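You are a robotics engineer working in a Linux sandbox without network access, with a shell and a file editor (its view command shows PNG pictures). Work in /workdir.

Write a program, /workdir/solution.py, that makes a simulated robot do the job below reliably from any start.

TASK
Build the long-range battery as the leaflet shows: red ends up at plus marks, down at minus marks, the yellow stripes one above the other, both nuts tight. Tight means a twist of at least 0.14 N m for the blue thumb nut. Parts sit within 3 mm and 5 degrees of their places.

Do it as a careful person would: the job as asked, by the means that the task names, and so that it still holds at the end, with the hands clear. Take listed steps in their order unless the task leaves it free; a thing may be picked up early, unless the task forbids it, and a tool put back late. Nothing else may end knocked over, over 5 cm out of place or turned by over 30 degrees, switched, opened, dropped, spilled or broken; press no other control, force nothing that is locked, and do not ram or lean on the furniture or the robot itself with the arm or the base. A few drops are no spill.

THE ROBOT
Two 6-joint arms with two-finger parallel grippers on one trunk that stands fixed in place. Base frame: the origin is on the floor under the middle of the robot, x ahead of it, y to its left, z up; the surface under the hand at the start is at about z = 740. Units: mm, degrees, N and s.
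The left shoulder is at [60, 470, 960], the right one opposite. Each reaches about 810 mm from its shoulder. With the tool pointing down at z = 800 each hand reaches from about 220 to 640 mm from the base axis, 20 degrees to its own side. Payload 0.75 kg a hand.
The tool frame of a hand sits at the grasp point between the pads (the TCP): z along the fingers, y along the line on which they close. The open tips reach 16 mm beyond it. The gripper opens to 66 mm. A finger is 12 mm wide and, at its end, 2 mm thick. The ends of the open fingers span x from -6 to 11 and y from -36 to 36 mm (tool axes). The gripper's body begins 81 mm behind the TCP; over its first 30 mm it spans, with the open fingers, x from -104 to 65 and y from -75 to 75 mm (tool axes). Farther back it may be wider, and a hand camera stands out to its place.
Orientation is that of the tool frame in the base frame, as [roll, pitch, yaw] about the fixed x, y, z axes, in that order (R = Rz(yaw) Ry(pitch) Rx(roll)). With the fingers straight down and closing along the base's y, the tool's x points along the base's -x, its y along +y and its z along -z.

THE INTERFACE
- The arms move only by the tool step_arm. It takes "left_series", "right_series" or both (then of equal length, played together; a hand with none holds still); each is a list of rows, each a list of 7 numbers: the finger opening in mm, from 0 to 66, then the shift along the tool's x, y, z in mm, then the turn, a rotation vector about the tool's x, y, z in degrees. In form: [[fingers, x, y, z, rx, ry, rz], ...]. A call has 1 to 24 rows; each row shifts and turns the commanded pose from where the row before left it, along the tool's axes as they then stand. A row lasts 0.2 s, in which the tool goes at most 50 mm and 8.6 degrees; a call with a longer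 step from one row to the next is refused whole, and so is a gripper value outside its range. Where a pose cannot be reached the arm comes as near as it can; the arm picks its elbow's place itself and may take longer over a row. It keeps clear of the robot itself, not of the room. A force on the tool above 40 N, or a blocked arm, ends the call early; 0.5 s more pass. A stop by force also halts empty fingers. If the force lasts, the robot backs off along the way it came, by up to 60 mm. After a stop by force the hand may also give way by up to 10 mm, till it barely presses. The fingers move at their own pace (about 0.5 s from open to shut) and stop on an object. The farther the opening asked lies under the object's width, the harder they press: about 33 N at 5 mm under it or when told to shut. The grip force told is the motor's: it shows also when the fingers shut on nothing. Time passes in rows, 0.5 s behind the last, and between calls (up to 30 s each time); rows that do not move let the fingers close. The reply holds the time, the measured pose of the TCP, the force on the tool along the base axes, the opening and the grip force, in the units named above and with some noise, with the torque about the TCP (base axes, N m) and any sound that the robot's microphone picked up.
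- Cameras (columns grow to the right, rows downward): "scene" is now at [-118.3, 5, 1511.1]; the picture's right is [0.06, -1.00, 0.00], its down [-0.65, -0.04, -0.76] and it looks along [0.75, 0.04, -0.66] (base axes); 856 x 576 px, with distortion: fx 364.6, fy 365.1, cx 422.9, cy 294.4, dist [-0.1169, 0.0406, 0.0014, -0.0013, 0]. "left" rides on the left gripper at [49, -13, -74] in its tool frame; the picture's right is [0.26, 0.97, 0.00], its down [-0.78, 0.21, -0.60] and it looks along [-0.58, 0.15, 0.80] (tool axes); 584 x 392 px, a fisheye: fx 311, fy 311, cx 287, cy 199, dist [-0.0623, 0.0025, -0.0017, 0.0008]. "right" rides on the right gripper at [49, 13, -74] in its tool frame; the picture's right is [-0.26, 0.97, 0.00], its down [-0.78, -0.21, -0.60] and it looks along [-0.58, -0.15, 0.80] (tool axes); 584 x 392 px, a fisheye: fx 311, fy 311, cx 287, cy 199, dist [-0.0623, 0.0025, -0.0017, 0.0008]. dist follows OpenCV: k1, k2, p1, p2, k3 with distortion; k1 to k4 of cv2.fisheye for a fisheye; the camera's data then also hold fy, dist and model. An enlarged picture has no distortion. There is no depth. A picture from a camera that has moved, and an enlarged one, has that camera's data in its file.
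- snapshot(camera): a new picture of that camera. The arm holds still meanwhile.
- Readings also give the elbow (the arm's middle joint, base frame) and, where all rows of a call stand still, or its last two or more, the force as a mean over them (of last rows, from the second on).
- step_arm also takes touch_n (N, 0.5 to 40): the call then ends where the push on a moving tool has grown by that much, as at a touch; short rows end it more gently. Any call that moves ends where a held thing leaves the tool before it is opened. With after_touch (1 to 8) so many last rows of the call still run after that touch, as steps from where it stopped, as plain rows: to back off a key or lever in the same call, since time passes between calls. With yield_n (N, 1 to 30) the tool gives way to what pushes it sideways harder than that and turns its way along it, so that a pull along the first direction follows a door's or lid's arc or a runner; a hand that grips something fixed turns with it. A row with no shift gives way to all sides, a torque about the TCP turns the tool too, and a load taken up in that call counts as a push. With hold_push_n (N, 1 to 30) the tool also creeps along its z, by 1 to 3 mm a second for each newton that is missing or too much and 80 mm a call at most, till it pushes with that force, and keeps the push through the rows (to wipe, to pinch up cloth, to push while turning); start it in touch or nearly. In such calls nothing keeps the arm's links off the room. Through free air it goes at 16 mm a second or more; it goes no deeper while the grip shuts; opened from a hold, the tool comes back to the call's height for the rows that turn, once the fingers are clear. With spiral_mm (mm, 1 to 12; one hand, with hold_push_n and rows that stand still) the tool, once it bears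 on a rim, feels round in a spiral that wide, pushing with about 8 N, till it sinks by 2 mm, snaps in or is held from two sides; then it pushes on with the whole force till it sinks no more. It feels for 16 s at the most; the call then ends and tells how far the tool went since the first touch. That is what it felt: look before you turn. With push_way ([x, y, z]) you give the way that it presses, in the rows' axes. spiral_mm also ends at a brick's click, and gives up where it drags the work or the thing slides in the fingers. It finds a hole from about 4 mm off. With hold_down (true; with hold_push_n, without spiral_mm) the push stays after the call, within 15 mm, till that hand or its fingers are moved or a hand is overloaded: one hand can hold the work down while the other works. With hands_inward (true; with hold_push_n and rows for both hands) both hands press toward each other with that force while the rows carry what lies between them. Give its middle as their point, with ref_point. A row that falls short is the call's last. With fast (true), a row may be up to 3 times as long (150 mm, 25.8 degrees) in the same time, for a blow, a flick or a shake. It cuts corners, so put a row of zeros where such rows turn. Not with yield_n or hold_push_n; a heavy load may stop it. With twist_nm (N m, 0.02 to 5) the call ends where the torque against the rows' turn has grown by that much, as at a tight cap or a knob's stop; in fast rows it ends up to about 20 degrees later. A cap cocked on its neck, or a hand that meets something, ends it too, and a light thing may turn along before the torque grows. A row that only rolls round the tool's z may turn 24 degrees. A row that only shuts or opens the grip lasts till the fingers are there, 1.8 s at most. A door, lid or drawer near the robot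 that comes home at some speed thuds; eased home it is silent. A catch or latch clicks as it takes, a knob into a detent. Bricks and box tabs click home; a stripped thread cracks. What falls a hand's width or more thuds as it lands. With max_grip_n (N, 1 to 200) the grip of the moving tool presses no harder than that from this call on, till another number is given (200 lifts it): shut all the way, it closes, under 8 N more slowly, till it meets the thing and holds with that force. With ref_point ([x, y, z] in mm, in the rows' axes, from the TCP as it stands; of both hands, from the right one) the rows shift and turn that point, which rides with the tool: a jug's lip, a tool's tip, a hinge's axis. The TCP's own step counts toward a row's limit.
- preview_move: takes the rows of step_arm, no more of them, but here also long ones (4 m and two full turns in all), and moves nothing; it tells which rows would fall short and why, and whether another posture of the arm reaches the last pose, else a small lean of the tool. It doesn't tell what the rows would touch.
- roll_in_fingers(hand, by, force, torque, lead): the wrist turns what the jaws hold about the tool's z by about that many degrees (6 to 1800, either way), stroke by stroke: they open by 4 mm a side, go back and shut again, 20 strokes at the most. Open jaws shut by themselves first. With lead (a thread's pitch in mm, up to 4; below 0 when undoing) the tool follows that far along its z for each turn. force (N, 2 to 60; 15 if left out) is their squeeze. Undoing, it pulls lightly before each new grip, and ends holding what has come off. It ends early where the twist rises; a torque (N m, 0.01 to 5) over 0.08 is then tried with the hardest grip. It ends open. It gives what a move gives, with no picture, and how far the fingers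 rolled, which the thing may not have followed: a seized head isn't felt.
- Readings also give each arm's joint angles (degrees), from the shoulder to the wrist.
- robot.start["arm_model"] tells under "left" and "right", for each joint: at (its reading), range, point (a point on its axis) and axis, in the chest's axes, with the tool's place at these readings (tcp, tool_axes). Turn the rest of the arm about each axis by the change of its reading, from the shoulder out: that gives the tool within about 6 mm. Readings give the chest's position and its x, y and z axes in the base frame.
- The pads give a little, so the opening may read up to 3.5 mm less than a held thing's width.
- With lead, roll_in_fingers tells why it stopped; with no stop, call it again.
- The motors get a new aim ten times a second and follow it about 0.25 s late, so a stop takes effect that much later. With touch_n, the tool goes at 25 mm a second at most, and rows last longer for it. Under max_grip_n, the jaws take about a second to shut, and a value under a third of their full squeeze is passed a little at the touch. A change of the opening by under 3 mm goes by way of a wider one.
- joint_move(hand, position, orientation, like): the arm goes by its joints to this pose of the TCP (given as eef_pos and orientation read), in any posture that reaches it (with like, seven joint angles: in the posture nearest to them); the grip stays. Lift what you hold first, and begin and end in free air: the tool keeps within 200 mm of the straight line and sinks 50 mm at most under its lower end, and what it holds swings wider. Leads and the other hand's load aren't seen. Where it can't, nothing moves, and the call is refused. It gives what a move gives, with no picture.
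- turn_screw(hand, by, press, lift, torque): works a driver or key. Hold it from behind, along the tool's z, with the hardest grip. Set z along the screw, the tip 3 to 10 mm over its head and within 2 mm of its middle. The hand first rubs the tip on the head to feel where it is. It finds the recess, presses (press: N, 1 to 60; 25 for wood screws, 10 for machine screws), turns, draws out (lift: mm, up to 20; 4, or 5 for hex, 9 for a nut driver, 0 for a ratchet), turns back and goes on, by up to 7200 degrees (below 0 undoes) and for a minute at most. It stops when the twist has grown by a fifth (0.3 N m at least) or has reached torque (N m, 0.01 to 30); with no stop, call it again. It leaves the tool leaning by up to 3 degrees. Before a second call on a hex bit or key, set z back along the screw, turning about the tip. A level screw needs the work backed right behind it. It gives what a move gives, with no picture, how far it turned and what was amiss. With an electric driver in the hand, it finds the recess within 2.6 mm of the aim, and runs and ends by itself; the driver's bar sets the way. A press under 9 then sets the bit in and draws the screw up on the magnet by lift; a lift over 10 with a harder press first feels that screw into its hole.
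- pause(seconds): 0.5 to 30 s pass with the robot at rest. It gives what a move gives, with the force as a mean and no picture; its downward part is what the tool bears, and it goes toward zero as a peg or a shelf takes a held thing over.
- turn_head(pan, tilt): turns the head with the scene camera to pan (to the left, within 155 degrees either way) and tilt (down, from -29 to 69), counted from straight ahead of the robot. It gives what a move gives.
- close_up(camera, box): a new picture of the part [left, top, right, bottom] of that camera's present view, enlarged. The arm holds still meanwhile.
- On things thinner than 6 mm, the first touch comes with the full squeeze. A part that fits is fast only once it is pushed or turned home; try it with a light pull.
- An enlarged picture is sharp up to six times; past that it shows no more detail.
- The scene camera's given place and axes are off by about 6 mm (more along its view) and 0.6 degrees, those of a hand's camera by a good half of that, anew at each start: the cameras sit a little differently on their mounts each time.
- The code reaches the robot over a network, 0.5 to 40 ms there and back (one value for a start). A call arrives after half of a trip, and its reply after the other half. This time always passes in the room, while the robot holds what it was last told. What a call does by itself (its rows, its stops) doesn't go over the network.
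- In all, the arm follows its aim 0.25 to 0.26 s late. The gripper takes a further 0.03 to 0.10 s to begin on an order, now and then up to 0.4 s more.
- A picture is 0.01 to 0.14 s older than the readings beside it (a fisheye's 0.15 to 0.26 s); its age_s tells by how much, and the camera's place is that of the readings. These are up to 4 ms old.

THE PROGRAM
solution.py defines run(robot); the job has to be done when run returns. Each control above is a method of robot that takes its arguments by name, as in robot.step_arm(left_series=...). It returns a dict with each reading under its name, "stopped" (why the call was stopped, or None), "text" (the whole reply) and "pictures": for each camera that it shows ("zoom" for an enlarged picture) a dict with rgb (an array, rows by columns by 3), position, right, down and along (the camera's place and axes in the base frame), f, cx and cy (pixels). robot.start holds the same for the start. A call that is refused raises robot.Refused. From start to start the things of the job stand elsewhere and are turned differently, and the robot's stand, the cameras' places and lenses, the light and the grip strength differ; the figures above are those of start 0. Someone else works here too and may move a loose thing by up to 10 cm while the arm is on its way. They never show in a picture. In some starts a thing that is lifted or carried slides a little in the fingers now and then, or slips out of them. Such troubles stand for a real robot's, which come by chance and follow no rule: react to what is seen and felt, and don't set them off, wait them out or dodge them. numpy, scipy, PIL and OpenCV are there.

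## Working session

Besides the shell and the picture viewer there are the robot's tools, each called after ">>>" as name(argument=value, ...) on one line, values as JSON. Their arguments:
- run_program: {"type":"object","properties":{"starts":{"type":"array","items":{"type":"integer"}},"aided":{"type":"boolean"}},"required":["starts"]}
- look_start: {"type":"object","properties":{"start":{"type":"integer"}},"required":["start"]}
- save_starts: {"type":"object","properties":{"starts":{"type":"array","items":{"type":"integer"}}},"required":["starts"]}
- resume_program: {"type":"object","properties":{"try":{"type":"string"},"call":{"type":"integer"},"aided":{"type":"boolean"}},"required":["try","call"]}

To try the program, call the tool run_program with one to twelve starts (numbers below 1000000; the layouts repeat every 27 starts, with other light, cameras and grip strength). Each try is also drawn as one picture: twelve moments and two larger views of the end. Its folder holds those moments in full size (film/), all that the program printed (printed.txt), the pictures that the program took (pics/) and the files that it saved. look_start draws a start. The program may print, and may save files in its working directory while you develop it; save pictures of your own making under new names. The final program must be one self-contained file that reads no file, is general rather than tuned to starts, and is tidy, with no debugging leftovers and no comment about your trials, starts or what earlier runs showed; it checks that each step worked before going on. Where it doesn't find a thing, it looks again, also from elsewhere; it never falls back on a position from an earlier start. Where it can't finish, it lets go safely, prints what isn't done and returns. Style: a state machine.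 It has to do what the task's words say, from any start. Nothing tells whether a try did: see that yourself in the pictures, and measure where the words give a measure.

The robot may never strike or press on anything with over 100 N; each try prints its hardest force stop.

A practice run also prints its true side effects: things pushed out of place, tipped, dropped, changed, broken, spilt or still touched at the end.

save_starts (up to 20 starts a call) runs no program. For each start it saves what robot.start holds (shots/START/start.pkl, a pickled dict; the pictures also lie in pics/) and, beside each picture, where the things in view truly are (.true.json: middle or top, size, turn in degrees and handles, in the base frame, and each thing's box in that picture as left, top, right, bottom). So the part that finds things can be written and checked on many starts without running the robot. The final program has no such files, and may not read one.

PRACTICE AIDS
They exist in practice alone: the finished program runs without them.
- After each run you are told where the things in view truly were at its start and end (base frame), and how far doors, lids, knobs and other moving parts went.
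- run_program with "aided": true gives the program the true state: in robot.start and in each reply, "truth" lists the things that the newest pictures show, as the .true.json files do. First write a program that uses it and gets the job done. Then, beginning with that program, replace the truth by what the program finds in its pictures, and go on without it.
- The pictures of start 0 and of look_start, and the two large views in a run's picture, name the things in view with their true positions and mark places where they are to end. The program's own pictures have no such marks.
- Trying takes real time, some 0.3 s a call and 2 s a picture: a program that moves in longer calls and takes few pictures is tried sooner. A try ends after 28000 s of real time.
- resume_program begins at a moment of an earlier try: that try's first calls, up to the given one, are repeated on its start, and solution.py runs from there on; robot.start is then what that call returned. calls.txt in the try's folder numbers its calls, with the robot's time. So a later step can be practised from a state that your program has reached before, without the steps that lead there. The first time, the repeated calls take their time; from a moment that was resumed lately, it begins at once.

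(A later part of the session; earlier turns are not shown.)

View /workdir/runs/045_start8/film.png

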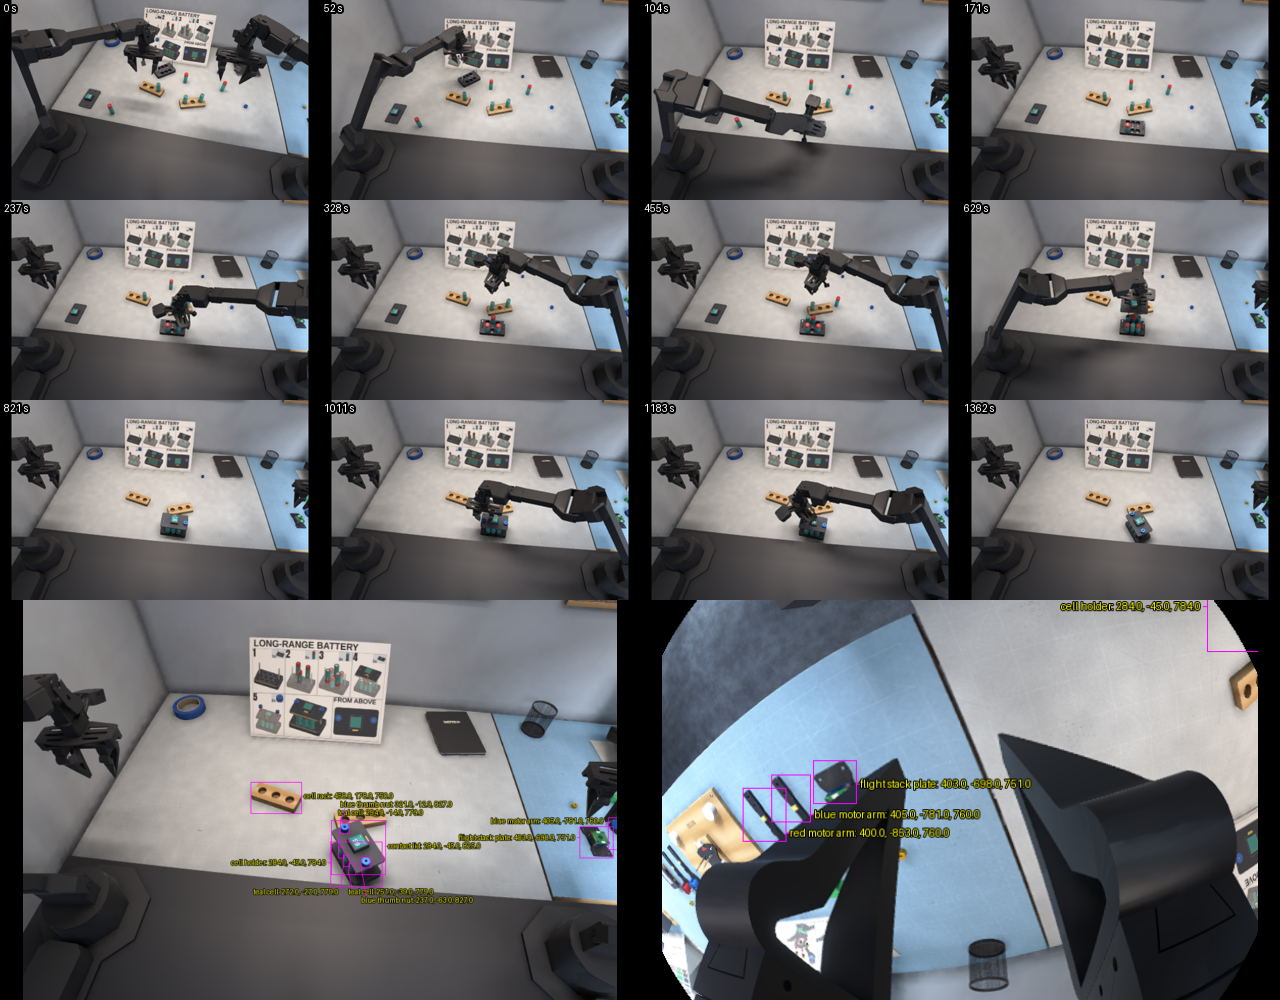

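```bash
cd /workdir; cat xt.py x8.py; ls x*.py; for r in 041 042 043; do echo == $r; grep -v "see \|STATE\|  grip" runs/${r}_start4/dev.txt | cut -c1-150 | grep -i "truth\|nut\|TR" | head -70; done
```

```text
def _truth(job,tag):
    a=job.arm; mz=a.read('moment')[2]; F=a.read('wrist_force')
    r=job.link.call('close_up',camera=job.arm.side,box=[230,200,390,240])
    th=r['truth']; th=th['things'] if isinstance(th,dict) and 'things' in th else th
    if isinstance(th,dict): th=[t for v in th.values() for t in (v['things'] if isinstance(v,dict) else v)]
    h=[t for t in th if t['name']=='cell holder'][0]; l=[t for t in th if t['name']=='contact lid'][0]
    ns=sorted([t for t in th if t['name']=='blue thumb nut'],key=lambda t:(inv(level(*h['centre'][:2],0,h['yaw']))@np.r_[t['centre'],1])[0])
    if not hasattr(job,'h0'): job.h0=h; _p(ns)
    _p(tag,f"j6 {a.joints[5]:.0f} err {a.command[5]-a.joints[5]:.2f} Mz",mz,'g',a.read('grip_width'),a.read('finger_force'),f"H",h['centre'][:2],h['yaw'],'lid t',l['tilt'],'rel',[round(wrap(n['yaw']-h['yaw']),1) for n in ns],[n['centre'][2] for n in ns])
    return h['yaw']
def _truth(job,tag):
    a=job.arm; mz=a.read('moment')[2]; F=a.read('wrist_force')
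    r=job.link.call('close_up',camera=job.arm.side,box=[230,200,390,240])
    th=r['truth']; th=th['things'] if isinstance(th,dict) and 'things' in th else th
    if isinstance(th,dict): th=[t for v in th.values() for t in (v['things'] if isinstance(v,dict) else v)]
    h=[t for t in th if t['name']=='cell holder'][0]; l=[t for t in th if t['name']=='contact lid'][0]
    ns=sorted([t for t in th if t['name']=='blue thumb nut'],key=lambda t:(inv(level(*h['centre'][:2],0,h['yaw']))@np.r_[t['centre'],1])[0])
    if not hasattr(job,'h0'): job.h0=h; _p(ns)
    _p(tag,f"j6 {a.joints[5]:.0f} err {a.command[5]-a.joints[5]:.2f} Mz",mz,'g',a.read('grip_width'),a.read('finger_force'),f"H",h['centre'][:2],h['yaw'],'lid t',l['tilt'],'rel',[round(wrap(n['yaw']-h['yaw']),1) for n in ns],[n['centre'][2] for n in ns])
    return h['yaw']
_regrip0=Job.regrip
def _regrip(s):
    if s.arm.opening==0: _truth(s,'END')
    _regrip0(s)
Job.regrip=_regrip
_leave0=Job.leave_nut
def _leave(s):
    _truth(s,'LEAVE'); return _leave0(s)
Job.leave_nut=_leave
Job.survey=lambda s:None
x.py
x1.py
x2.py
x3.py
x4.py
x5.py
x6.py
x7.py
x8.py
xt.py
== 041
#5 t956    miss [ 0.3 -0.5 -3.2] trim [0.13, -0.2, 0.1] holder [337.6  22.5] -122.5
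#7 t965   spin False -22 Mz -0.12 g 17.8 trim [0.13, -0.2, 0.1] yaw -122.5
#8 t965 [{'name': 'blue thumb nut', 'centre': [358.0, 57.0, 827.0], 'size': [19.0, 19.0, 14.0], 'yaw': -90.0, 'tilt': 0, 'foot_top_z': [820.0, 834.0]}
#13 t970    miss [-9.6  4.4  7.4] trim [0.13, -0.2, 0.1] holder [335.4  25.9] -119.7
#18 t975    miss [ 0.2 -1.2  4.6] trim [0.11, -0.34, 1.27] holder [335.4  25.8] -119.7
#23 t980    miss [ 0.1 -0.7  4.9] trim [0.18, 0.11, 1.02] holder [335.4  25.7] -119.7
#28 t984    miss [ 0.  -0.3  5.2] trim [0.22, 0.56, 0.8] holder [335.4  25.8] -119.7
#33 t989    miss [ 0.2 -0.   4.7] trim [0.23, 1.02, 0.6] holder [335.2  25.7] -119.7
#33 t989 PRINT _tighten: the fingers do not settle round the nut
#50 t1018    miss [-1.8 -0.5 -1.5] trim [0.0, 0.0, 0.0] holder [335.2  25.9] -119.7
#55 t1023    miss [-0.8 -0.5 -2.5] trim [0.08, -0.23, 0.25] holder [335.4  26. ] -119.7
#57 t1027   spin False -151 Mz -0.16 g 17.5 trim [0.08, -0.23, 0.25] yaw -119.7
#63 t1031    miss [-2.7  0.7  4.7] trim [0.08, -0.23, 0.25] holder [334.5  26.9] -118.9
#68 t1035    miss [-2.5  0.5  4.6] trim [0.11, -0.02, 0.45] holder [334.9  27.1] -118.9
#73 t1040    miss [-0.5 -0.4  3.8] trim [0.14, 0.19, 0.62] holder [334.6  26.9] -118.9
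#78 t1045    miss [-1.3  0.2  3.9] trim [0.18, 0.49, 0.53] holder [334.7  26.9] -118.9
#83 t1050    miss [-1.  -0.6  3.9] trim [0.2, 0.74, 0.56] holder [334.5  26.9] -118.9
#83 t1050 PRINT _tighten: the fingers do not settle round the nut
#100 t1078    miss [-0.1 -1.4 -3.5] trim [0.0, 0.0, 0.0] holder [334.8  27.2] -118.9
#102 t1083   spin False -128 Mz -0.12 g 17.8 trim [0.0, 0.0, 0.0] yaw -118.9
#108 t1087    miss [-1.4  0.5  2.9] trim [0.0, 0.0, 0.0] holder [334.3  26.8] -118.8
#113 t1092    miss [-2.4  1.   4.6] trim [0.0, 0.15, 0.09] holder [333.9  26.7] -118.9
#118 t1097    miss [-3.   0.2  5.1] trim [0.01, 0.36, 0.27] holder [334.2  26.8] -118.8
#123 t1101    miss [-3.2 -0.   5.1] trim [0.08, 0.6, 0.47] holder [334.1  27. ] -118.8
#128 t1106    miss [-1.  -0.5  4.1] trim [0.16, 0.83, 0.67] holder [334.2  26.9] -118.8
#128 t1106 PRINT _tighten: the fingers do not settle round the nut
#145 t1134    miss [-2.2 -1.8 -4.3] trim [0.0, 0.0, 0.0] holder [334.4  26.7] -118.9
#150 t1139    miss [ 0.1 -2.1 -4. ] trim [0.17, -0.46, 0.32] holder [334.   26.9] -118.9
#155 t1144    miss [-0.5 -0.9 -2.4] trim [0.3, -0.74, 0.34] holder [334.   27.1] -118.9
#157 t1147   spin False -155 Mz -0.15 g 17.5 trim [0.3, -0.74, 0.34] yaw -118.9
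#163 t1151    miss [-3.1  1.2  8.1] trim [0.3, -0.74, 0.34] holder [334.4  27.2] -118.9
#168 t1156    miss [-3.3 -0.2  8.7] trim [0.31, -0.28, 0.49] holder [334.3  27.4] -118.8
#173 t1161    miss [-3.4 -0.1  8.6] trim [0.4, 0.25, 0.59] holder [334.4  27.1] -118.8
#178 t1165    miss [-2.5  0.3  5.3] trim [0.5, 0.77, 0.7] holder [334.4  27.4] -118.9
#183 t1170    miss [ 0.6 -0.4  1. ] trim [0.55, 1.06, 0.82] holder [334.4  27.4] -118.9
#185 t1174   spin False -154 Mz -0.12 g 17.5 trim [0.55, 1.06, 0.82] yaw -118.9
#191 t1178    miss [1.  0.7 0.7] trim [0.55, 1.06, 0.82] holder [334.2  27.3] -118.8
#193 t1181   spin False -143 Mz -0.18 g 17.5 trim [0.55, 1.06, 0.82] yaw -118.8
#199 t1185    miss [1.5 1.  0.3] trim [0.55, 1.06, 0.82] holder [334.4  27.5] -118.9
#201 t1189   spin False -145 Mz -0.19 g 17.5 trim [0.55, 1.06, 0.82] yaw -118.9
#207 t1193    miss [ 1.2  0.9 -0.2] trim [0.55, 1.06, 0.82] holder [334.2  27.7] -119.1
#209 t1199   spin False -97 Mz -0.19 g 17.5 trim [0.55, 1.06, 0.82] yaw -119.1
#215 t1204    miss [ 2.1  3.9 -0.4] trim [0.55, 1.06, 0.82] holder [333.8  28.6] -118.5
#220 t1208    miss [-0.5  2.  -0.5] trim [0.25, 1.05, 0.79] holder [333.7  28.5] -118.5
#225 t1213    miss [ 1.2  0.2 -2.7] trim [0.14, 0.91, 0.98] holder [333.9  28.6] -118.4
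#227 t1218   spin False -119 Mz -0.15 g 17.8 trim [0.14, 0.91, 0.98] yaw -118.4
#233 t1222    miss [ 1.3  0.2 -3. ] trim [0.14, 0.91, 0.98] holder [333.7  28.9] -118.2
#235 t1232   spin True -17 Mz 0.23 g 17.8 trim [0.14, 0.91, 0.98] yaw -118.2
#236 t1232 LEVEL 0.16 free True j6 -17 err 1.51 Mz 0.23 g 17.8 20.7 H [323.0, 23.0] -117.0 lid t 0 rel [-12.0, 84.0] [827.0, 827.0]
#241 t1237    miss [-1.6 -0.5 -2.9] trim [0.14, 0.91, 0.98] holder [332.5  30.8] -116.9
#243 t1247   spin True -16 Mz 0.22 g 17.8 trim [0.14, 0.91, 0.98] yaw -116.9
#244 t1247 LEVEL 0.16 free True j6 -16 err 1.42 Mz 0.22 g 17.8 21.3 H [324.0, 23.0] -118.0 lid t 0 rel [-15.0, 84.0] [827.0, 827.0]
#249 t1253    miss [ 1.6 -3.1 -5.2] trim [0.14, 0.91, 0.98] holder [333.1  31.6] -117.7
#254 t1258    miss [ 2.5 -3.3 -4.3] trim [0.29, 0.66, 0.8] holder [333.1  31.4] -117.7
#259 t1262    miss [-0.5 -1.3 -1.5] trim [0.43, 0.54, 0.48] holder [333.1  31.6] -117.8
#261 t1269   spin False -104 Mz -0.14 g 17.8 trim [0.43, 0.54, 0.48] yaw -117.8
#267 t1273    miss [ 2.5  2.1 -0.7] trim [0.43, 0.54, 0.48] holder [332.8  31.3] -118.1
#272 t1278    miss [1.3 1.1 0.5] trim [0.23, 0.58, 0.31] holder [332.8  31.5] -118.1
#274 t1285   spin False -77 Mz -0.07 g 0.0 trim [0.23, 0.58, 0.31] yaw -118.1
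#281 t1291    miss [16.4 17.2  1.7] trim [0.23, 0.58, 0.31] holder [329.1  22.5] -120.9
== 042
#5 t956    miss [ 0.3 -0.6 -3.2] trim [0.13, -0.2, 0.1] holder [337.3  22.2] -122.5
#8 t962 [{'name': 'blue thumb nut', 'centre': [358.0, 56.0, 827.0], 'size': [19.0, 19.0, 14.0], 'yaw': -90.0, 'tilt': 0, 'foot_top_z': [820.0, 834.0]}
#13 t967    miss [-5.2  2.4 -2.4] trim [0.13, -0.2, 0.1] holder [334.8  26.2] -119.3
#18 t972    miss [ 4.7 -2.3 -1. ] trim [0.12, -0.83, 0.97] holder [335.   26.5] -119.2
#23 t977    miss [1.3 0.  1.5] trim [0.14, -0.53, 0.31] holder [335.   26.4] -119.2
#33 t990    miss [-10.9  21.5   9.5] trim [0.14, -0.53, 0.31] holder [321.5  27.6] -109.1
#38 t996    miss [ 3.6 -7.6  5.5] trim [-0.87, -1.07, 2.48] holder [321.6  28.5] -108.1
#43 t1000    miss [ 2.6 -5.4  5.9] trim [-0.49, -0.14, 1.5] holder [321.4  28.5] -108.3
#48 t1005    miss [ 0.4 -3.4  6. ] trim [-0.23, 0.72, 0.72] holder [321.6  28.1] -108.1
#53 t1010    miss [-1.5 -2.1  2.5] trim [-0.02, 1.37, 0.29] holder [321.7  28. ] -108.4
#61 t1021    miss [-1.9  0.2  2.1] trim [-0.02, 1.37, 0.29] holder [320.2  29.4] -108.0
#66 t1026    miss [ 1.9 -1.4 -1.9] trim [0.02, 1.43, 0.45] holder [320.8  29.8] -108.1
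#71 t1030    miss [ 0.2  0.  -0.6] trim [0.05, 1.42, 0.23] holder [320.5  29.8] -108.0
#81 t1042    miss [15.9 25.1 -0.5] trim [0.05, 1.42, 0.23] holder [310.3  15.1] -104.4
#88 t1049 trouble the holder is not where it was
#94 t1055 trouble the holder is not where it was
#100 t1061 trouble the holder is not where it was
#108 t1070 trouble the holder is not where it was
#114 t1076 trouble the holder is not where it was
#120 t1082 trouble the holder is not where it was
#128 t1091 trouble the holder is not where it was
#134 t1097 trouble the holder is not where it was
#140 t1103 trouble the holder is not where it was
#148 t1112 trouble the holder is not where it was
#154 t1118 trouble the holder is not where it was
#160 t1124 trouble the holder is not where it was
#161 t1127   spin True -21 Mz 0.12 g 34.3 trim [-2.0, 1.68, -0.3] yaw -104.4
#168 t1133 trouble the holder is not where it was
#174 t1139 trouble the holder is not where it was
#180 t1146 trouble the holder is not where it was
#181 t1149   spin True -21 Mz 0.15 g 34.1 trim [-2.0, 1.68, -0.3] yaw -104.4
#188 t1155 trouble the holder is not where it was
#194 t1161 trouble the holder is not where it was
#200 t1168 trouble the holder is not where it was
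#200 t1168 trouble step_arm was refused: row 1 steps farther than a row can; nothing moved
#206 t1174 trouble the holder is not where it was
#212 t1180 trouble the holder is not where it was
#218 t1187 trouble the holder is not where it was
#218 t1187 trouble step_arm was refused: row 1 steps farther than a row can; nothing moved
#240 t1230    miss [ 0.  -1.4 -1.8] trim [0.0, 0.0, 0.0] holder [285.4 -11.7] -85.4
#250 t1244 trouble the holder is not where it was
#256 t1250 trouble the holder is not where it was
#262 t1256 trouble the holder is not where it was
#270 t1268 trouble the holder is not where it was
#276 t1274 trouble the holder is not where it was
#282 t1280 trouble the holder is not where it was
#290 t1292 trouble the holder is not where it was
#296 t1298 trouble the holder is not where it was
#302 t1304 trouble the holder is not where it was
#310 t1314 trouble the holder is not where it was
#316 t1320 trouble the holder is not where it was
#322 t1326 trouble the holder is not where it was
#330 t1335 trouble the holder is not where it was
#336 t1342 trouble the holder is not where it was
#342 t1348 trouble the holder is not where it was
#350 t1357 trouble the holder is not where it was
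#356 t1363 trouble the holder is not where it was
#362 t1369 trouble the holder is not where it was
#370 t1378 trouble the holder is not where it was
#376 t1385 trouble the holder is not where it was
#382 t1391 trouble the holder is not where it was
#383 t1394   spin True -20 Mz 0.13 g 33.6 trim [0.0, 0.0, 0.0] yaw -85.4
#390 t1400 trouble the holder is not where it was
#396 t1406 trouble the holder is not where it was
#402 t1412 trouble the holder is not where it was
#403 t1416   spin True -20 Mz 0.06 g 33.6 trim [0.0, 0.0, 0.0] yaw -85.4
#410 t1421 trouble the holder is not where it was
#416 t1428 trouble the holder is not where it was
#422 t1434 trouble the holder is not where it was
#422 t1434 trouble step_arm was refused: row 1 steps farther than a row can; nothing moved
== 043
#14 t963    miss [-0.5 -0.4  4.8] st -4.0 trim [0.13, -0.2, 0.1] holder [337.4  22.6] -122.3
#19 t968    miss [ 1.2 -0.8  3.2] st -4.0 trim [0.1, 0.24, -0.13] holder [337.1  22.5] -122.2
#24 t972    miss [ 1.  -0.3  1.7] st -4.0 trim [0.05, 0.43, -0.08] holder [337.2  22.3] -122.2
#28 t976 [{'name': 'blue thumb nut', 'centre': [364.0, 51.0, 827.0], 'size': [19.0, 19.0, 14.0], 'yaw': -42.0, 'tilt': 0, 'foot_top_z': [820.0, 834.0]
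#33 t981    miss [-1.   2.4  1.3] st -4.0 trim [0.05, 0.43, -0.08] holder [338.1  22.1] -122.7
#38 t985    miss [1.4 0.6 0.9] st -4.0 trim [0.2, 0.61, -0.26] holder [338.   22.7] -122.8
#43 t990    held [ 1.3 -0.3  0.4] st -4.0 trim [0.2, 0.61, -0.26] holder [340.9  22.5] -124.7
#49 t996    miss [-0.2 -1.3  0.5] st -2.0 trim [0.2, 0.61, -0.26] holder [340.4  22.2] -124.7
#53 t1000    held [ 1.1  0.1 -0.1] st -2.0 trim [0.2, 0.61, -0.26] holder [340.5  23. ] -125.8
#56 t1002    held [ 0.4 -0.2  0.3] st -2.0 trim [0.2, 0.61, -0.26] holder [341.6  22.4] -126.3
#62 t1008    miss [0.  0.5 1. ] st 0.0 trim [0.2, 0.61, -0.26] holder [341.6  22.2] -126.0
#66 t1012    held [1.6 0.1 0.3] st 0.0 trim [0.2, 0.61, -0.26] holder [341.5  22.7] -127.1
#69 t1014    held [ 0.9 -0.3  0.7] st 0.0 trim [0.2, 0.61, -0.26] holder [343.1  21.8] -127.8
#75 t1020    miss [-0.1 -0.7  0.7] st 2.0 trim [0.2, 0.61, -0.26] holder [342.7  22. ] -127.6
#79 t1024    held [ 2.3 -0.   0.3] st 2.0 trim [0.2, 0.61, -0.26] holder [343.   24.1] -130.6
#82 t1026    held [ 1.  -0.3  0.4] st 2.0 trim [0.2, 0.61, -0.26] holder [344.   24.1] -132.5
#88 t1032    miss [-0.4  0.3  1. ] st 6.0 trim [0.2, 0.61, -0.26] holder [343.7  24.3] -132.5
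#92 t1036    held [ 1.9 -0.2  0.7] st 6.0 trim [0.2, 0.61, -0.26] holder [343.8  25.7] -134.9
#95 t1038    held [ 1.3 -0.3  0.8] st 6.0 trim [0.2, 0.61, -0.26] holder [345.6  25. ] -136.4
#101 t1044    miss [-0.3 -0.6  1.6] st 10.0 trim [0.2, 0.61, -0.26] holder [345.5  25.5] -136.3
#105 t1048    held [1.9 0.  0.9] st 10.0 trim [0.2, 0.61, -0.26] holder [345.7  26.1] -138.5
#108 t1050    held [ 0.1 -0.4  1.4] st 10.0 trim [0.2, 0.61, -0.26] holder [347.1  25. ] -139.3
#114 t1055    miss [-0.1  0.   1.3] st 14.0 trim [0.2, 0.61, -0.26] holder [346.6  25.5] -139.2
#118 t1059    held [ 1.9 -0.1  1. ] st 14.0 trim [0.2, 0.61, -0.26] holder [347.2  25.8] -140.5
#118 t1059 PRINT nut tightened with up to 0.18 N m
#143 t1092    miss [-0.4 -1.3 -1.7] st -72.0 trim [0.0, 0.0, 0.0] holder [347.1  26.2] -140.6
#147 t1096    held [-0.  -0.3 -1.5] st -72.0 trim [0.0, 0.0, 0.0] holder [345.3  24.7] -141.4
#150 t1099    held [-0.3 -0.5 -1.5] st -72.0 trim [0.0, 0.0, 0.0] holder [344.1  25.1] -141.9
#156 t1104    miss [-1.4  0.3 -3.4] st -72.0 trim [0.0, 0.0, 0.0] holder [344.8  25. ] -142.2
#160 t1108    held [-2.2 -0.2 -3.3] st -72.0 trim [0.0, 0.0, 0.0] holder [345.   25.4] -142.5
#163 t1111    held [-2.6 -0.4 -3.1] st -72.0 trim [0.0, 0.0, 0.0] holder [344.6  25.7] -142.2
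#169 t1116    miss [-2.1 -0.4 -2.5] st -72.0 trim [0.0, 0.0, 0.0] holder [345.1  25.8] -142.5
#174 t1121    miss [-1.2 -0.1 -1.6] st -72.0 trim [0.13, -0.14, -0.04] holder [345.   25.6] -142.6
#178 t1125    held [ 0.1 -0.2 -1.5] st -72.0 trim [0.13, -0.14, -0.04] holder [344.7  25.3] -142.7
#181 t1127    held [-1.9 -0.4 -1.4] st -72.0 trim [0.13, -0.14, -0.04] holder [344.2  25.5] -144.4
#187 t1132    miss [-0.6  0.4 -0.6] st -70.0 trim [0.13, -0.14, -0.04] holder [344.7  25.1] -144.6
#191 t1137    held [ 0.3 -0.2 -0.6] st -70.0 trim [0.13, -0.14, -0.04] holder [344.3  24.9] -144.7
#194 t1139    held [-1.2 -0.4 -0.5] st -70.0 trim [0.13, -0.14, -0.04] holder [343.8  25.1] -144.9
#200 t1144    miss [-1.3  0.7  0.1] st -68.0 trim [0.13, -0.14, -0.04] holder [344.1  25. ] -145.1
#204 t1148    held [ 0.5 -0.2  0.1] st -68.0 trim [0.13, -0.14, -0.04] holder [343.8  24.8] -145.7
#207 t1151    held [-0.9 -0.4  0.2] st -68.0 trim [0.13, -0.14, -0.04] holder [343.3  25. ] -145.9
#213 t1156    miss [-1.2  1.2  0.8] st -68.0 trim [0.13, -0.14, -0.04] holder [343.6  24.8] -146.2
#217 t1160    held [-0.4 -0.2  0.7] st -68.0 trim [0.13, -0.14, -0.04] holder [343.8  25.3] -146.5
#220 t1163    held [-0.8 -0.4  0.8] st -68.0 trim [0.13, -0.14, -0.04] holder [343.1  25.3] -146.5
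#220 t1163 PRINT nut tightened with up to 0.17 N m
#244 t1192    miss [ 0.6 -0.8 -1.9] st 22.0 trim [0.0, 0.0, 0.0] holder [343.9  25.3] -146.3
#248 t1196    held [ 2.3 -0.3 -1.8] st 22.0 trim [0.0, 0.0, 0.0] holder [344.5  27.7] -149.4
#251 t1199    held [ 1.3 -0.2 -1.8] st 22.0 trim [0.0, 0.0, 0.0] holder [346.3  26.6] -151.9
#257 t1204    miss [1.1 1.  1.7] st 26.0 trim [0.0, 0.0, 0.0] holder [345.9  26.7] -151.7
#261 t1208    held [ 1.9 -0.   1.5] st 26.0 trim [0.0, 0.0, 0.0] holder [346.8  26.9] -153.1
#264 t1210    held [-0.3 -0.3  1.8] st 26.0 trim [0.0, 0.0, 0.0] holder [347.9  25.6] -154.0
#270 t1216    miss [ 1.2 -0.1  5.6] st 28.0 trim [0.0, 0.0, 0.0] holder [347.7  26.1] -153.9
#275 t1220    miss [0.5 0.2 1.7] st 28.0 trim [0.03, 0.37, -0.05] holder [347.6  26.4] -154.1
#279 t1224    held [ 2.6 -0.   1.3] st 28.0 trim [0.03, 0.37, -0.05] holder [348.6  27.9] -157.2
#282 t1227    held [ 0.4 -0.3  1.2] st 28.0 trim [0.03, 0.37, -0.05] holder [350.3  26.6] -158.6
#282 t1227 PRINT nut tightened with up to 0.17 N m
```

```bash
cd /workdir; grep -h "rel \[" runs/043_start4/dev.txt | cut -c1-140; echo; grep -h "rel \[" runs/041_start4/dev.txt | cut -c1-140|head -20; grep -l "rel \[" runs/*/dev.txt
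```

```text
#28 t976 END j6 87 err 1.37 Mz 0.1 g 17.5 20.8 H [329.0, 15.0] -123.0 lid t 0 rel [81.0, 82.0] [827.0, 827.0]
#44 t990 END j6 87 err 1.32 Mz 0.13 g 17.5 20.7 H [331.0, 14.0] -125.0 lid t 0 rel [4.0, 82.0] [827.0, 827.0]
#57 t1002 END j6 89 err 1.08 Mz 0.19 g 17.5 21.2 H [332.0, 15.0] -126.0 lid t 0 rel [-7.0, 81.0] [827.0, 827.0]
#70 t1014 END j6 91 err 1.24 Mz 0.12 g 17.8 20.9 H [334.0, 14.0] -128.0 lid t 0 rel [-9.0, 81.0] [827.0, 827.0]
#83 t1026 END j6 93 err 1.19 Mz 0.14 g 17.8 20.8 H [334.0, 16.0] -133.0 lid t 0 rel [-13.0, 81.0] [827.0, 827.0]
#96 t1038 END j6 97 err 1.46 Mz 0.16 g 17.8 20.9 H [336.0, 17.0] -137.0 lid t 0 rel [-17.0, 81.0] [827.0, 827.0]
#109 t1050 END j6 101 err 1.46 Mz 0.18 g 17.8 21.1 H [337.0, 17.0] -140.0 lid t 0 rel [-19.0, 81.0] [827.0, 827.0]
#119 t1059 LEAVE j6 59 err 1.26 Mz 0.14 g 17.8 21.0 H [338.0, 18.0] -141.0 lid t 0 rel [-20.0, 81.0] [827.0, 827.0]
#151 t1099 END j6 20 err 0.08 Mz 0.14 g 17.8 21.3 H [336.0, 17.0] -142.0 lid t 0 rel [-20.0, -5.0] [827.0, 827.0]
#164 t1111 END j6 20 err 0.22 Mz 0.12 g 17.5 20.8 H [336.0, 17.0] -143.0 lid t 0 rel [-19.0, -26.0] [827.0, 827.0]
#182 t1127 END j6 20 err 0.28 Mz 0.06 g 17.8 20.6 H [335.0, 17.0] -145.0 lid t 0 rel [-20.0, -32.0] [827.0, 827.0]
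#195 t1139 END j6 22 err 0.13 Mz 0.12 g 17.8 21.3 H [335.0, 17.0] -145.0 lid t 0 rel [-20.0, -41.0] [827.0, 827.0]
#208 t1151 END j6 24 err 0.41 Mz 0.14 g 17.8 21.1 H [334.0, 16.0] -146.0 lid t 0 rel [-20.0, -45.0] [827.0, 827.0]
#221 t1163 LEAVE j6 24 err 0.45 Mz 0.1 g 17.8 21.1 H [335.0, 17.0] -147.0 lid t 0 rel [-20.0, -47.0] [827.0, 827.0]
#252 t1199 END j6 114 err 0.25 Mz 0.12 g 17.8 20.8 H [337.0, 19.0] -152.0 lid t 0 rel [-20.0, -47.0] [827.0, 827.0]
#265 t1210 END j6 117 err 0.56 Mz 0.12 g 17.8 21.3 H [338.0, 18.0] -154.0 lid t 0 rel [-21.0, -47.0] [827.0, 827.0]
#283 t1227 LEAVE j6 119 err 0.70 Mz 0.19 g 17.8 20.7 H [341.0, 19.0] -159.0 lid t 0 rel [-21.0, -47.0] [827.0, 827.0]

#8 t965 LEVEL 0.04 free False j6 -22 err 0.00 Mz -0.12 g 17.8 20.6 H [326.0, 18.0] -120.0 lid t 0 rel [30.0, 82.0] [827.0, 827.0]
#58 t1027 LEVEL 0.04 free False j6 -151 err 0.00 Mz -0.16 g 17.5 20.8 H [326.0, 19.0] -120.0 lid t 0 rel [21.0, 83.0] [827.0, 827.0]
#103 t1083 LEVEL 0.04 free False j6 -128 err 0.00 Mz -0.12 g 17.8 21.1 H [325.0, 19.0] -119.0 lid t 0 rel [3.0, 83.0] [827.0, 827.0]
#158 t1147 LEVEL 0.04 free False j6 -155 err 0.00 Mz -0.15 g 17.5 21.2 H [325.0, 19.0] -119.0 lid t 0 rel [6.0, 83.0] [827.0, 827.0]
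#186 t1174 LEVEL 0.06 free False j6 -154 err 0.00 Mz -0.12 g 17.5 21.0 H [325.0, 20.0] -119.0 lid t 0 rel [7.0, 83.0] [827.0, 827.0]
#194 t1181 LEVEL 0.08 free False j6 -143 err 0.00 Mz -0.18 g 17.5 21.1 H [325.0, 20.0] -119.0 lid t 0 rel [2.0, 84.0] [827.0, 827.0]
#202 t1189 LEVEL 0.1 free False j6 -145 err 0.00 Mz -0.19 g 17.5 21.2 H [325.0, 20.0] -119.0 lid t 0 rel [1.0, 84.0] [827.0, 827.0]
#210 t1199 LEVEL 0.12 free False j6 -97 err 0.00 Mz -0.19 g 17.5 21.0 H [325.0, 21.0] -118.0 lid t 0 rel [-4.0, 84.0] [827.0, 827.0]
#228 t1218 LEVEL 0.14 free False j6 -119 err 0.00 Mz -0.15 g 17.8 20.7 H [324.0, 21.0] -118.0 lid t 0 rel [-7.0, 84.0] [827.0, 827.0]
#236 t1232 LEVEL 0.16 free True j6 -17 err 1.51 Mz 0.23 g 17.8 20.7 H [323.0, 23.0] -117.0 lid t 0 rel [-12.0, 84.0] [827.0, 827.0]
#244 t1247 LEVEL 0.16 free True j6 -16 err 1.42 Mz 0.22 g 17.8 21.3 H [324.0, 23.0] -118.0 lid t 0 rel [-15.0, 84.0] [827.0, 827.0]
#262 t1269 LEVEL 0.16 free False j6 -104 err 0.00 Mz -0.14 g 17.8 21.2 H [324.0, 22.0] -119.0 lid t 0 rel [-16.0, 85.0] [827.0, 827.0]
#275 t1285 LEVEL 0.18 free False j6 -77 err 0.00 Mz -0.07 g 0.0 16.5 H [315.0, 22.0] -115.0 lid t 0 rel [-17.0, 85.0] [827.0, 827.0]
runs/026_start6/dev.txt
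runs/028_start6/dev.txt
runs/029_start6/dev.txt
runs/031_start3/dev.txt
runs/032_start3/dev.txt
runs/033_start3/dev.txt
runs/034_start3/dev.txt
runs/035_start3/dev.txt
runs/041_start4/dev.txt
runs/042_start4/dev.txt
runs/043_start4/dev.txt
```

```bash
cd /workdir; for r in 033_start3 035_start3; do echo == $r; grep -h "rel \[" runs/$r/dev.txt | cut -c1-130 | head -48; done
```

```text
== 033_start3
#26 t1064        j6 -138 err 1.10 Mz 0.2 F [1.4, 3.1, -0.4] g 17.7 z 839.6 H [291.0, 25.0] -95.0 lid t 0 rel [20.0, 71.0]
#30 t1066        j6 -115 err 1.08 Mz 0.19 F [-1.3, -0.4, 0.0] g 17.7 z 839.7 H [290.0, 24.0] -96.0 lid t 0 rel [-2.0, 72.0]
#34 t1069        j6 -93 err 1.19 Mz 0.21 F [-0.6, 0.9, -0.3] g 17.7 z 839.9 H [290.0, 23.0] -97.0 lid t 0 rel [-23.0, 72.0]
#38 t1071        j6 -70 err 1.21 Mz 0.23 F [-1.4, 0.4, -0.6] g 17.7 z 839.8 H [290.0, 22.0] -98.0 lid t 0 rel [-44.0, 72.0]
#53 t1085        j6 -138 err 0.83 Mz 0.21 F [1.4, 3.0, 0.2] g 17.7 z 840.7 H [290.0, 22.0] -99.0 lid t 0 rel [-59.0, 72.0]
#57 t1087        j6 -115 err 0.97 Mz 0.25 F [-0.3, 1.9, -0.7] g 17.5 z 840.7 H [290.0, 21.0] -99.0 lid t 0 rel [-61.0, 71.0]
#61 t1089        j6 -92 err 1.01 Mz 0.2 F [0.5, 4.6, 0.2] g 17.5 z 840.9 H [297.0, 17.0] -107.0 lid t 0 rel [-62.0, 71.0]
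#65 t1092        j6 -69 err 1.08 Mz 0.26 F [0.3, 3.2, 0.2] g 17.5 z 840.9 H [305.0, 13.0] -118.0 lid t 0 rel [-68.0, 72.0]
#107 t1143        j6 -138 err 1.09 Mz 0.13 F [1.8, -2.5, 0.7] g 17.7 z 841.2 H [305.0, 13.0] -118.0 lid t 0 rel [-68.0, 72.0]
#109 t1143        j6 -116 err 1.33 Mz 0.21 F [2.2, -2.9, 0.4] g 17.5 z 841.4 H [305.0, 13.0] -118.0 lid t 0 rel [-68.0, 72.0]
#113 t1146        j6 -92 err 0.83 Mz 0.12 F [0.1, 1.6, 0.4] g 17.7 z 841.8 H [305.0, 13.0] -117.0 lid t 0 rel [-68.0, 71.0]
#115 t1146        j6 -70 err 1.14 Mz 0.18 F [2.1, -3.8, 0.2] g 17.5 z 841.9 H [305.0, 13.0] -117.0 lid t 0 rel [-68.0, 71.0]
#130 t1160        j6 -138 err 0.58 Mz 0.15 F [2.3, -1.4, -0.4] g 17.7 z 840.8 H [304.0, 14.0] -117.0 lid t 0 rel [-68.0, 71.0]
#134 t1162        j6 -116 err 0.88 Mz 0.13 F [3.8, -4.5, 0.5] g 17.5 z 841.0 H [304.0, 15.0] -116.0 lid t 0 rel [-69.0, 71.0]
#136 t1163        j6 -94 err 1.24 Mz 0.12 F [3.0, -3.4, 0.2] g 17.7 z 841.5 H [304.0, 15.0] -116.0 lid t 0 rel [-69.0, 70.0]
#138 t1164        j6 -72 err 1.39 Mz 0.19 F [1.7, -0.9, -0.4] g 17.5 z 841.4 H [303.0, 15.0] -116.0 lid t 0 rel [-68.0, 71.0]
#148 t1173        j6 -139 err 1.12 Mz 0.18 F [3.3, -1.7, 0.6] g 17.7 z 841.3 H [303.0, 16.0] -115.0 lid t 0 rel [-69.0, 70.0]
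#152 t1176        j6 -116 err 0.51 Mz 0.18 F [4.2, -3.2, 0.4] g 17.5 z 841.4 H [302.0, 16.0] -115.0 lid t 0 rel [-69.0, 70.0]
#156 t1178        j6 -94 err 0.83 Mz 0.09 F [1.9, -0.6, 0.5] g 17.7 z 842.0 H [302.0, 17.0] -115.0 lid t 0 rel [-68.0, 71.0]
#158 t1179        j6 -73 err 1.41 Mz 0.22 F [1.0, -1.1, 0.1] g 17.5 z 841.8 H [302.0, 17.0] -114.0 lid t 0 rel [-69.0, 70.0]
#168 t1188        j6 -138 err 0.77 Mz 0.09 F [4.0, -6.2, 0.4] g 17.7 z 841.3 H [302.0, 17.0] -115.0 lid t 0 rel [-68.0, 70.0]
#170 t1189        j6 -115 err 0.77 Mz 0.22 F [2.7, -3.2, 0.0] g 17.5 z 841.6 H [301.0, 17.0] -115.0 lid t 0 rel [-68.0, 70.0]
#174 t1192        j6 -92 err 0.63 Mz 0.15 F [2.4, -1.1, 0.5] g 17.7 z 842.1 H [300.0, 18.0] -114.0 lid t 0 rel [-68.0, 70.0]
#178 t1194        j6 -69 err 0.86 Mz 0.22 F [2.6, -3.8, 0.1] g 17.5 z 842.1 H [300.0, 19.0] -114.0 lid t 0 rel [-68.0, 70.0]
#220 t1247        j6 -138 err 0.99 Mz 0.17 F [1.5, 2.8, 0.3] g 17.5 z 840.6 H [300.0, 19.0] -113.0 lid t 0 rel [-68.0, 70.0]
#224 t1249        j6 -115 err 1.18 Mz 0.24 F [-0.1, 1.9, -1.0] g 17.7 z 840.5 H [301.0, 18.0] -115.0 lid t 0 rel [-72.0, 69.0]
#228 t1252        j6 -92 err 1.01 Mz 0.21 F [0.3, 2.3, 0.1] g 17.7 z 840.9 H [302.0, 16.0] -117.0 lid t 0 rel [-72.0, 70.0]
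#232 t1254        j6 -70 err 1.20 Mz 0.21 F [0.2, 3.2, 0.2] g 17.7 z 841.0 H [305.0, 12.0] -121.0 lid t 0 rel [-73.0, 70.0]
#247 t1266        j6 -138 err 0.99 Mz 0.15 F [-0.3, 3.5, -0.4] g 17.7 z 841.4 H [305.0, 12.0] -121.0 lid t 0 rel [-74.0, 69.0]
#251 t1269        j6 -116 err 1.16 Mz 0.24 F [0.5, 4.6, 0.7] g 17.7 z 841.6 H [305.0, 11.0] -121.0 lid t 0 rel [-74.0, 69.0]
#255 t1271        j6 -93 err 0.95 Mz 0.21 F [1.4, 3.8, -0.8] g 17.7 z 841.7 H [312.0, 5.0] -131.0 lid t 0 rel [-75.0, 69.0]
== 035_start3
#21 t1061        j6 -118 err 0.88 Mz 0.19 F [-1.2, -0.3, -0.3] g 17.7 z 838.9 H [290.0, 24.0] -96.0 lid t 0 rel [1.0, 72.0]
#25 t1063        j6 -76 err 1.10 Mz 0.2 F [-1.3, 0.0, -0.5] g 17.7 z 838.9 H [290.0, 23.0] -97.0 lid t 0 rel [-39.0, 71.0]
#29 t1066        j6 -33 err 0.69 Mz 0.23 F [-1.9, -1.2, 0.4] g 17.5 z 839.3 H [289.0, 22.0] -99.0 lid t 0 rel [-52.0, 71.0]
#41 t1078        j6 -117 err 0.93 Mz 0.14 F [0.0, 2.7, -0.7] g 17.7 z 838.4 H [289.0, 22.0] -100.0 lid t 0 rel [-70.0, 72.0]
#45 t1081        j6 -72 err 1.09 Mz 0.2 F [2.5, 4.7, -1.2] g 17.7 z 838.3 H [295.0, 21.0] -110.0 lid t 0 rel [-72.0, 72.0]
#49 t1083        j6 -28 err 0.77 Mz 0.22 F [1.2, 3.4, -0.6] g 17.7 z 838.3 H [295.0, 21.0] -110.0 lid t 0 rel [-74.0, 72.0]
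#59 t1093        j6 -117 err 1.17 Mz 0.2 F [1.7, 4.1, -0.1] g 17.7 z 838.5 H [295.0, 20.0] -110.0 lid t 0 rel [-76.0, 71.0]
#63 t1096        j6 -72 err 0.65 Mz 0.27 F [0.6, 3.5, 0.1] g 17.7 z 838.4 H [296.0, 18.0] -113.0 lid t 0 rel [-77.0, 71.0]
#67 t1099        j6 -28 err 1.07 Mz 0.19 F [1.3, 2.3, 0.5] g 17.7 z 838.6 H [296.0, 17.0] -114.0 lid t 0 rel [-78.0, 71.0]
#79 t1110        j6 -115 err 1.04 Mz 0.2 F [0.4, 4.2, -0.4] g 17.7 z 838.2 H [295.0, 17.0] -116.0 lid t 0 rel [-79.0, 72.0]
#83 t1113        j6 -69 err 1.15 Mz 0.16 F [2.3, 4.8, -0.4] g 17.5 z 838.4 H [295.0, 15.0] -118.0 lid t 0 rel [-80.0, 72.0]
#87 t1116        j6 -23 err 1.08 Mz 0.2 F [1.6, 3.5, 0.3] g 17.5 z 838.5 H [296.0, 15.0] -118.0 lid t 0 rel [-81.0, 71.0]
#99 t1128        j6 -115 err 1.06 Mz 0.2 F [1.8, 4.6, -0.3] g 17.5 z 838.1 H [295.0, 14.0] -119.0 lid t 0 rel [-81.0, 72.0]
#131 t1172        j6 -115 err 0.79 Mz 0.17 F [2.4, 0.1, 0.0] g 17.5 z 839.3 H [295.0, 14.0] -119.0 lid t 0 rel [-81.0, 72.0]
#135 t1175        j6 -69 err 0.90 Mz 0.16 F [2.5, -2.4, -0.3] g 17.7 z 840.3 H [294.0, 15.0] -118.0 lid t 0 rel [-82.0, 71.0]
#139 t1178        j6 -23 err 0.92 Mz 0.2 F [-1.7, 0.0, -0.3] g 17.5 z 840.3 H [294.0, 15.0] -118.0 lid t 0 rel [-81.0, 71.0]
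#154 t1192        j6 -115 err 0.92 Mz 0.19 F [3.8, -2.4, 0.2] g 17.5 z 839.6 H [294.0, 15.0] -118.0 lid t 0 rel [-81.0, 71.0]
#158 t1195        j6 -69 err 0.95 Mz 0.18 F [3.8, -5.4, 0.1] g 17.7 z 839.9 H [293.0, 16.0] -118.0 lid t 1 rel [-81.0, 71.0]
#162 t1198        j6 -23 err 1.41 Mz 0.22 F [2.5, -4.5, -0.7] g 17.7 z 839.9 H [293.0, 17.0] -117.0 lid t 0 rel [-81.0, 71.0]
#172 t1208        j6 -115 err 0.98 Mz 0.17 F [2.5, -4.3, 0.9] g 17.7 z 839.3 H [292.0, 18.0] -116.0 lid t 0 rel [-82.0, 70.0]
#176 t1210        j6 -69 err 1.13 Mz 0.16 F [1.8, -1.3, 0.3] g 17.7 z 839.5 H [292.0, 19.0] -116.0 lid t 0 rel [-81.0, 70.0]
#180 t1213        j6 -23 err 0.99 Mz 0.21 F [2.0, -4.3, 0.4] g 17.7 z 839.7 H [292.0, 19.0] -115.0 lid t 0 rel [-82.0, 70.0]
#195 t1228        j6 -115 err 0.79 Mz 0.17 F [2.0, -0.7, 0.4] g 17.7 z 842.3 H [291.0, 20.0] -115.0 lid t 0 rel [-82.0, 70.0]
#199 t1230        j6 -69 err 1.07 Mz 0.22 F [4.2, -6.5, -0.1] g 17.7 z 842.0 H [291.0, 20.0] -114.0 lid t 0 rel [-82.0, 69.0]
#203 t1233        j6 -23 err 1.14 Mz 0.22 F [1.6, -3.4, 0.1] g 17.7 z 842.4 H [290.0, 21.0] -114.0 lid t 0 rel [-82.0, 69.0]
#240 t1282        j6 -115 err 0.73 Mz 0.18 F [0.2, 2.2, -0.1] g 17.5 z 840.3 H [290.0, 21.0] -114.0 lid t 0 rel [-83.0, 69.0]
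#255 t1295        j6 -117 err 1.09 Mz 0.22 F [0.0, 2.1, -0.3] g 17.5 z 840.8 H [290.0, 21.0] -114.0 lid t 0 rel [-84.0, 69.0]
#259 t1298        j6 -73 err 0.72 Mz 0.18 F [0.9, 1.5, 0.1] g 17.5 z 840.9 H [292.0, 18.0] -117.0 lid t 0 rel [-85.0, 70.0]
#263 t1300        j6 -30 err 0.98 Mz 0.22 F [0.4, 2.1, -0.5] g 17.5 z 841.0 H [292.0, 17.0] -118.0 lid t 0 rel [-85.0, 70.0]
#278 t1315        j6 -116 err 1.07 Mz 0.19 F [1.3, 6.1, 0.8] g 17.5 z 839.9 H [292.0, 17.0] -118.0 lid t 0 rel [-86.0, 70.0]
#282 t1317        j6 -70 err 1.11 Mz 0.15 F [0.9, 3.2, -0.1] g 17.7 z 839.8 H [299.0, 11.0] -128.0 lid t 0 rel [-86.0, 70.0]
#286 t1320        j6 -24 err 0.76 Mz 0.15 F [0.4, 1.9, 0.3] g 17.7 z 840.1 H [299.0, 11.0] -128.0 lid t 0 rel [-88.0, 69.0]
```

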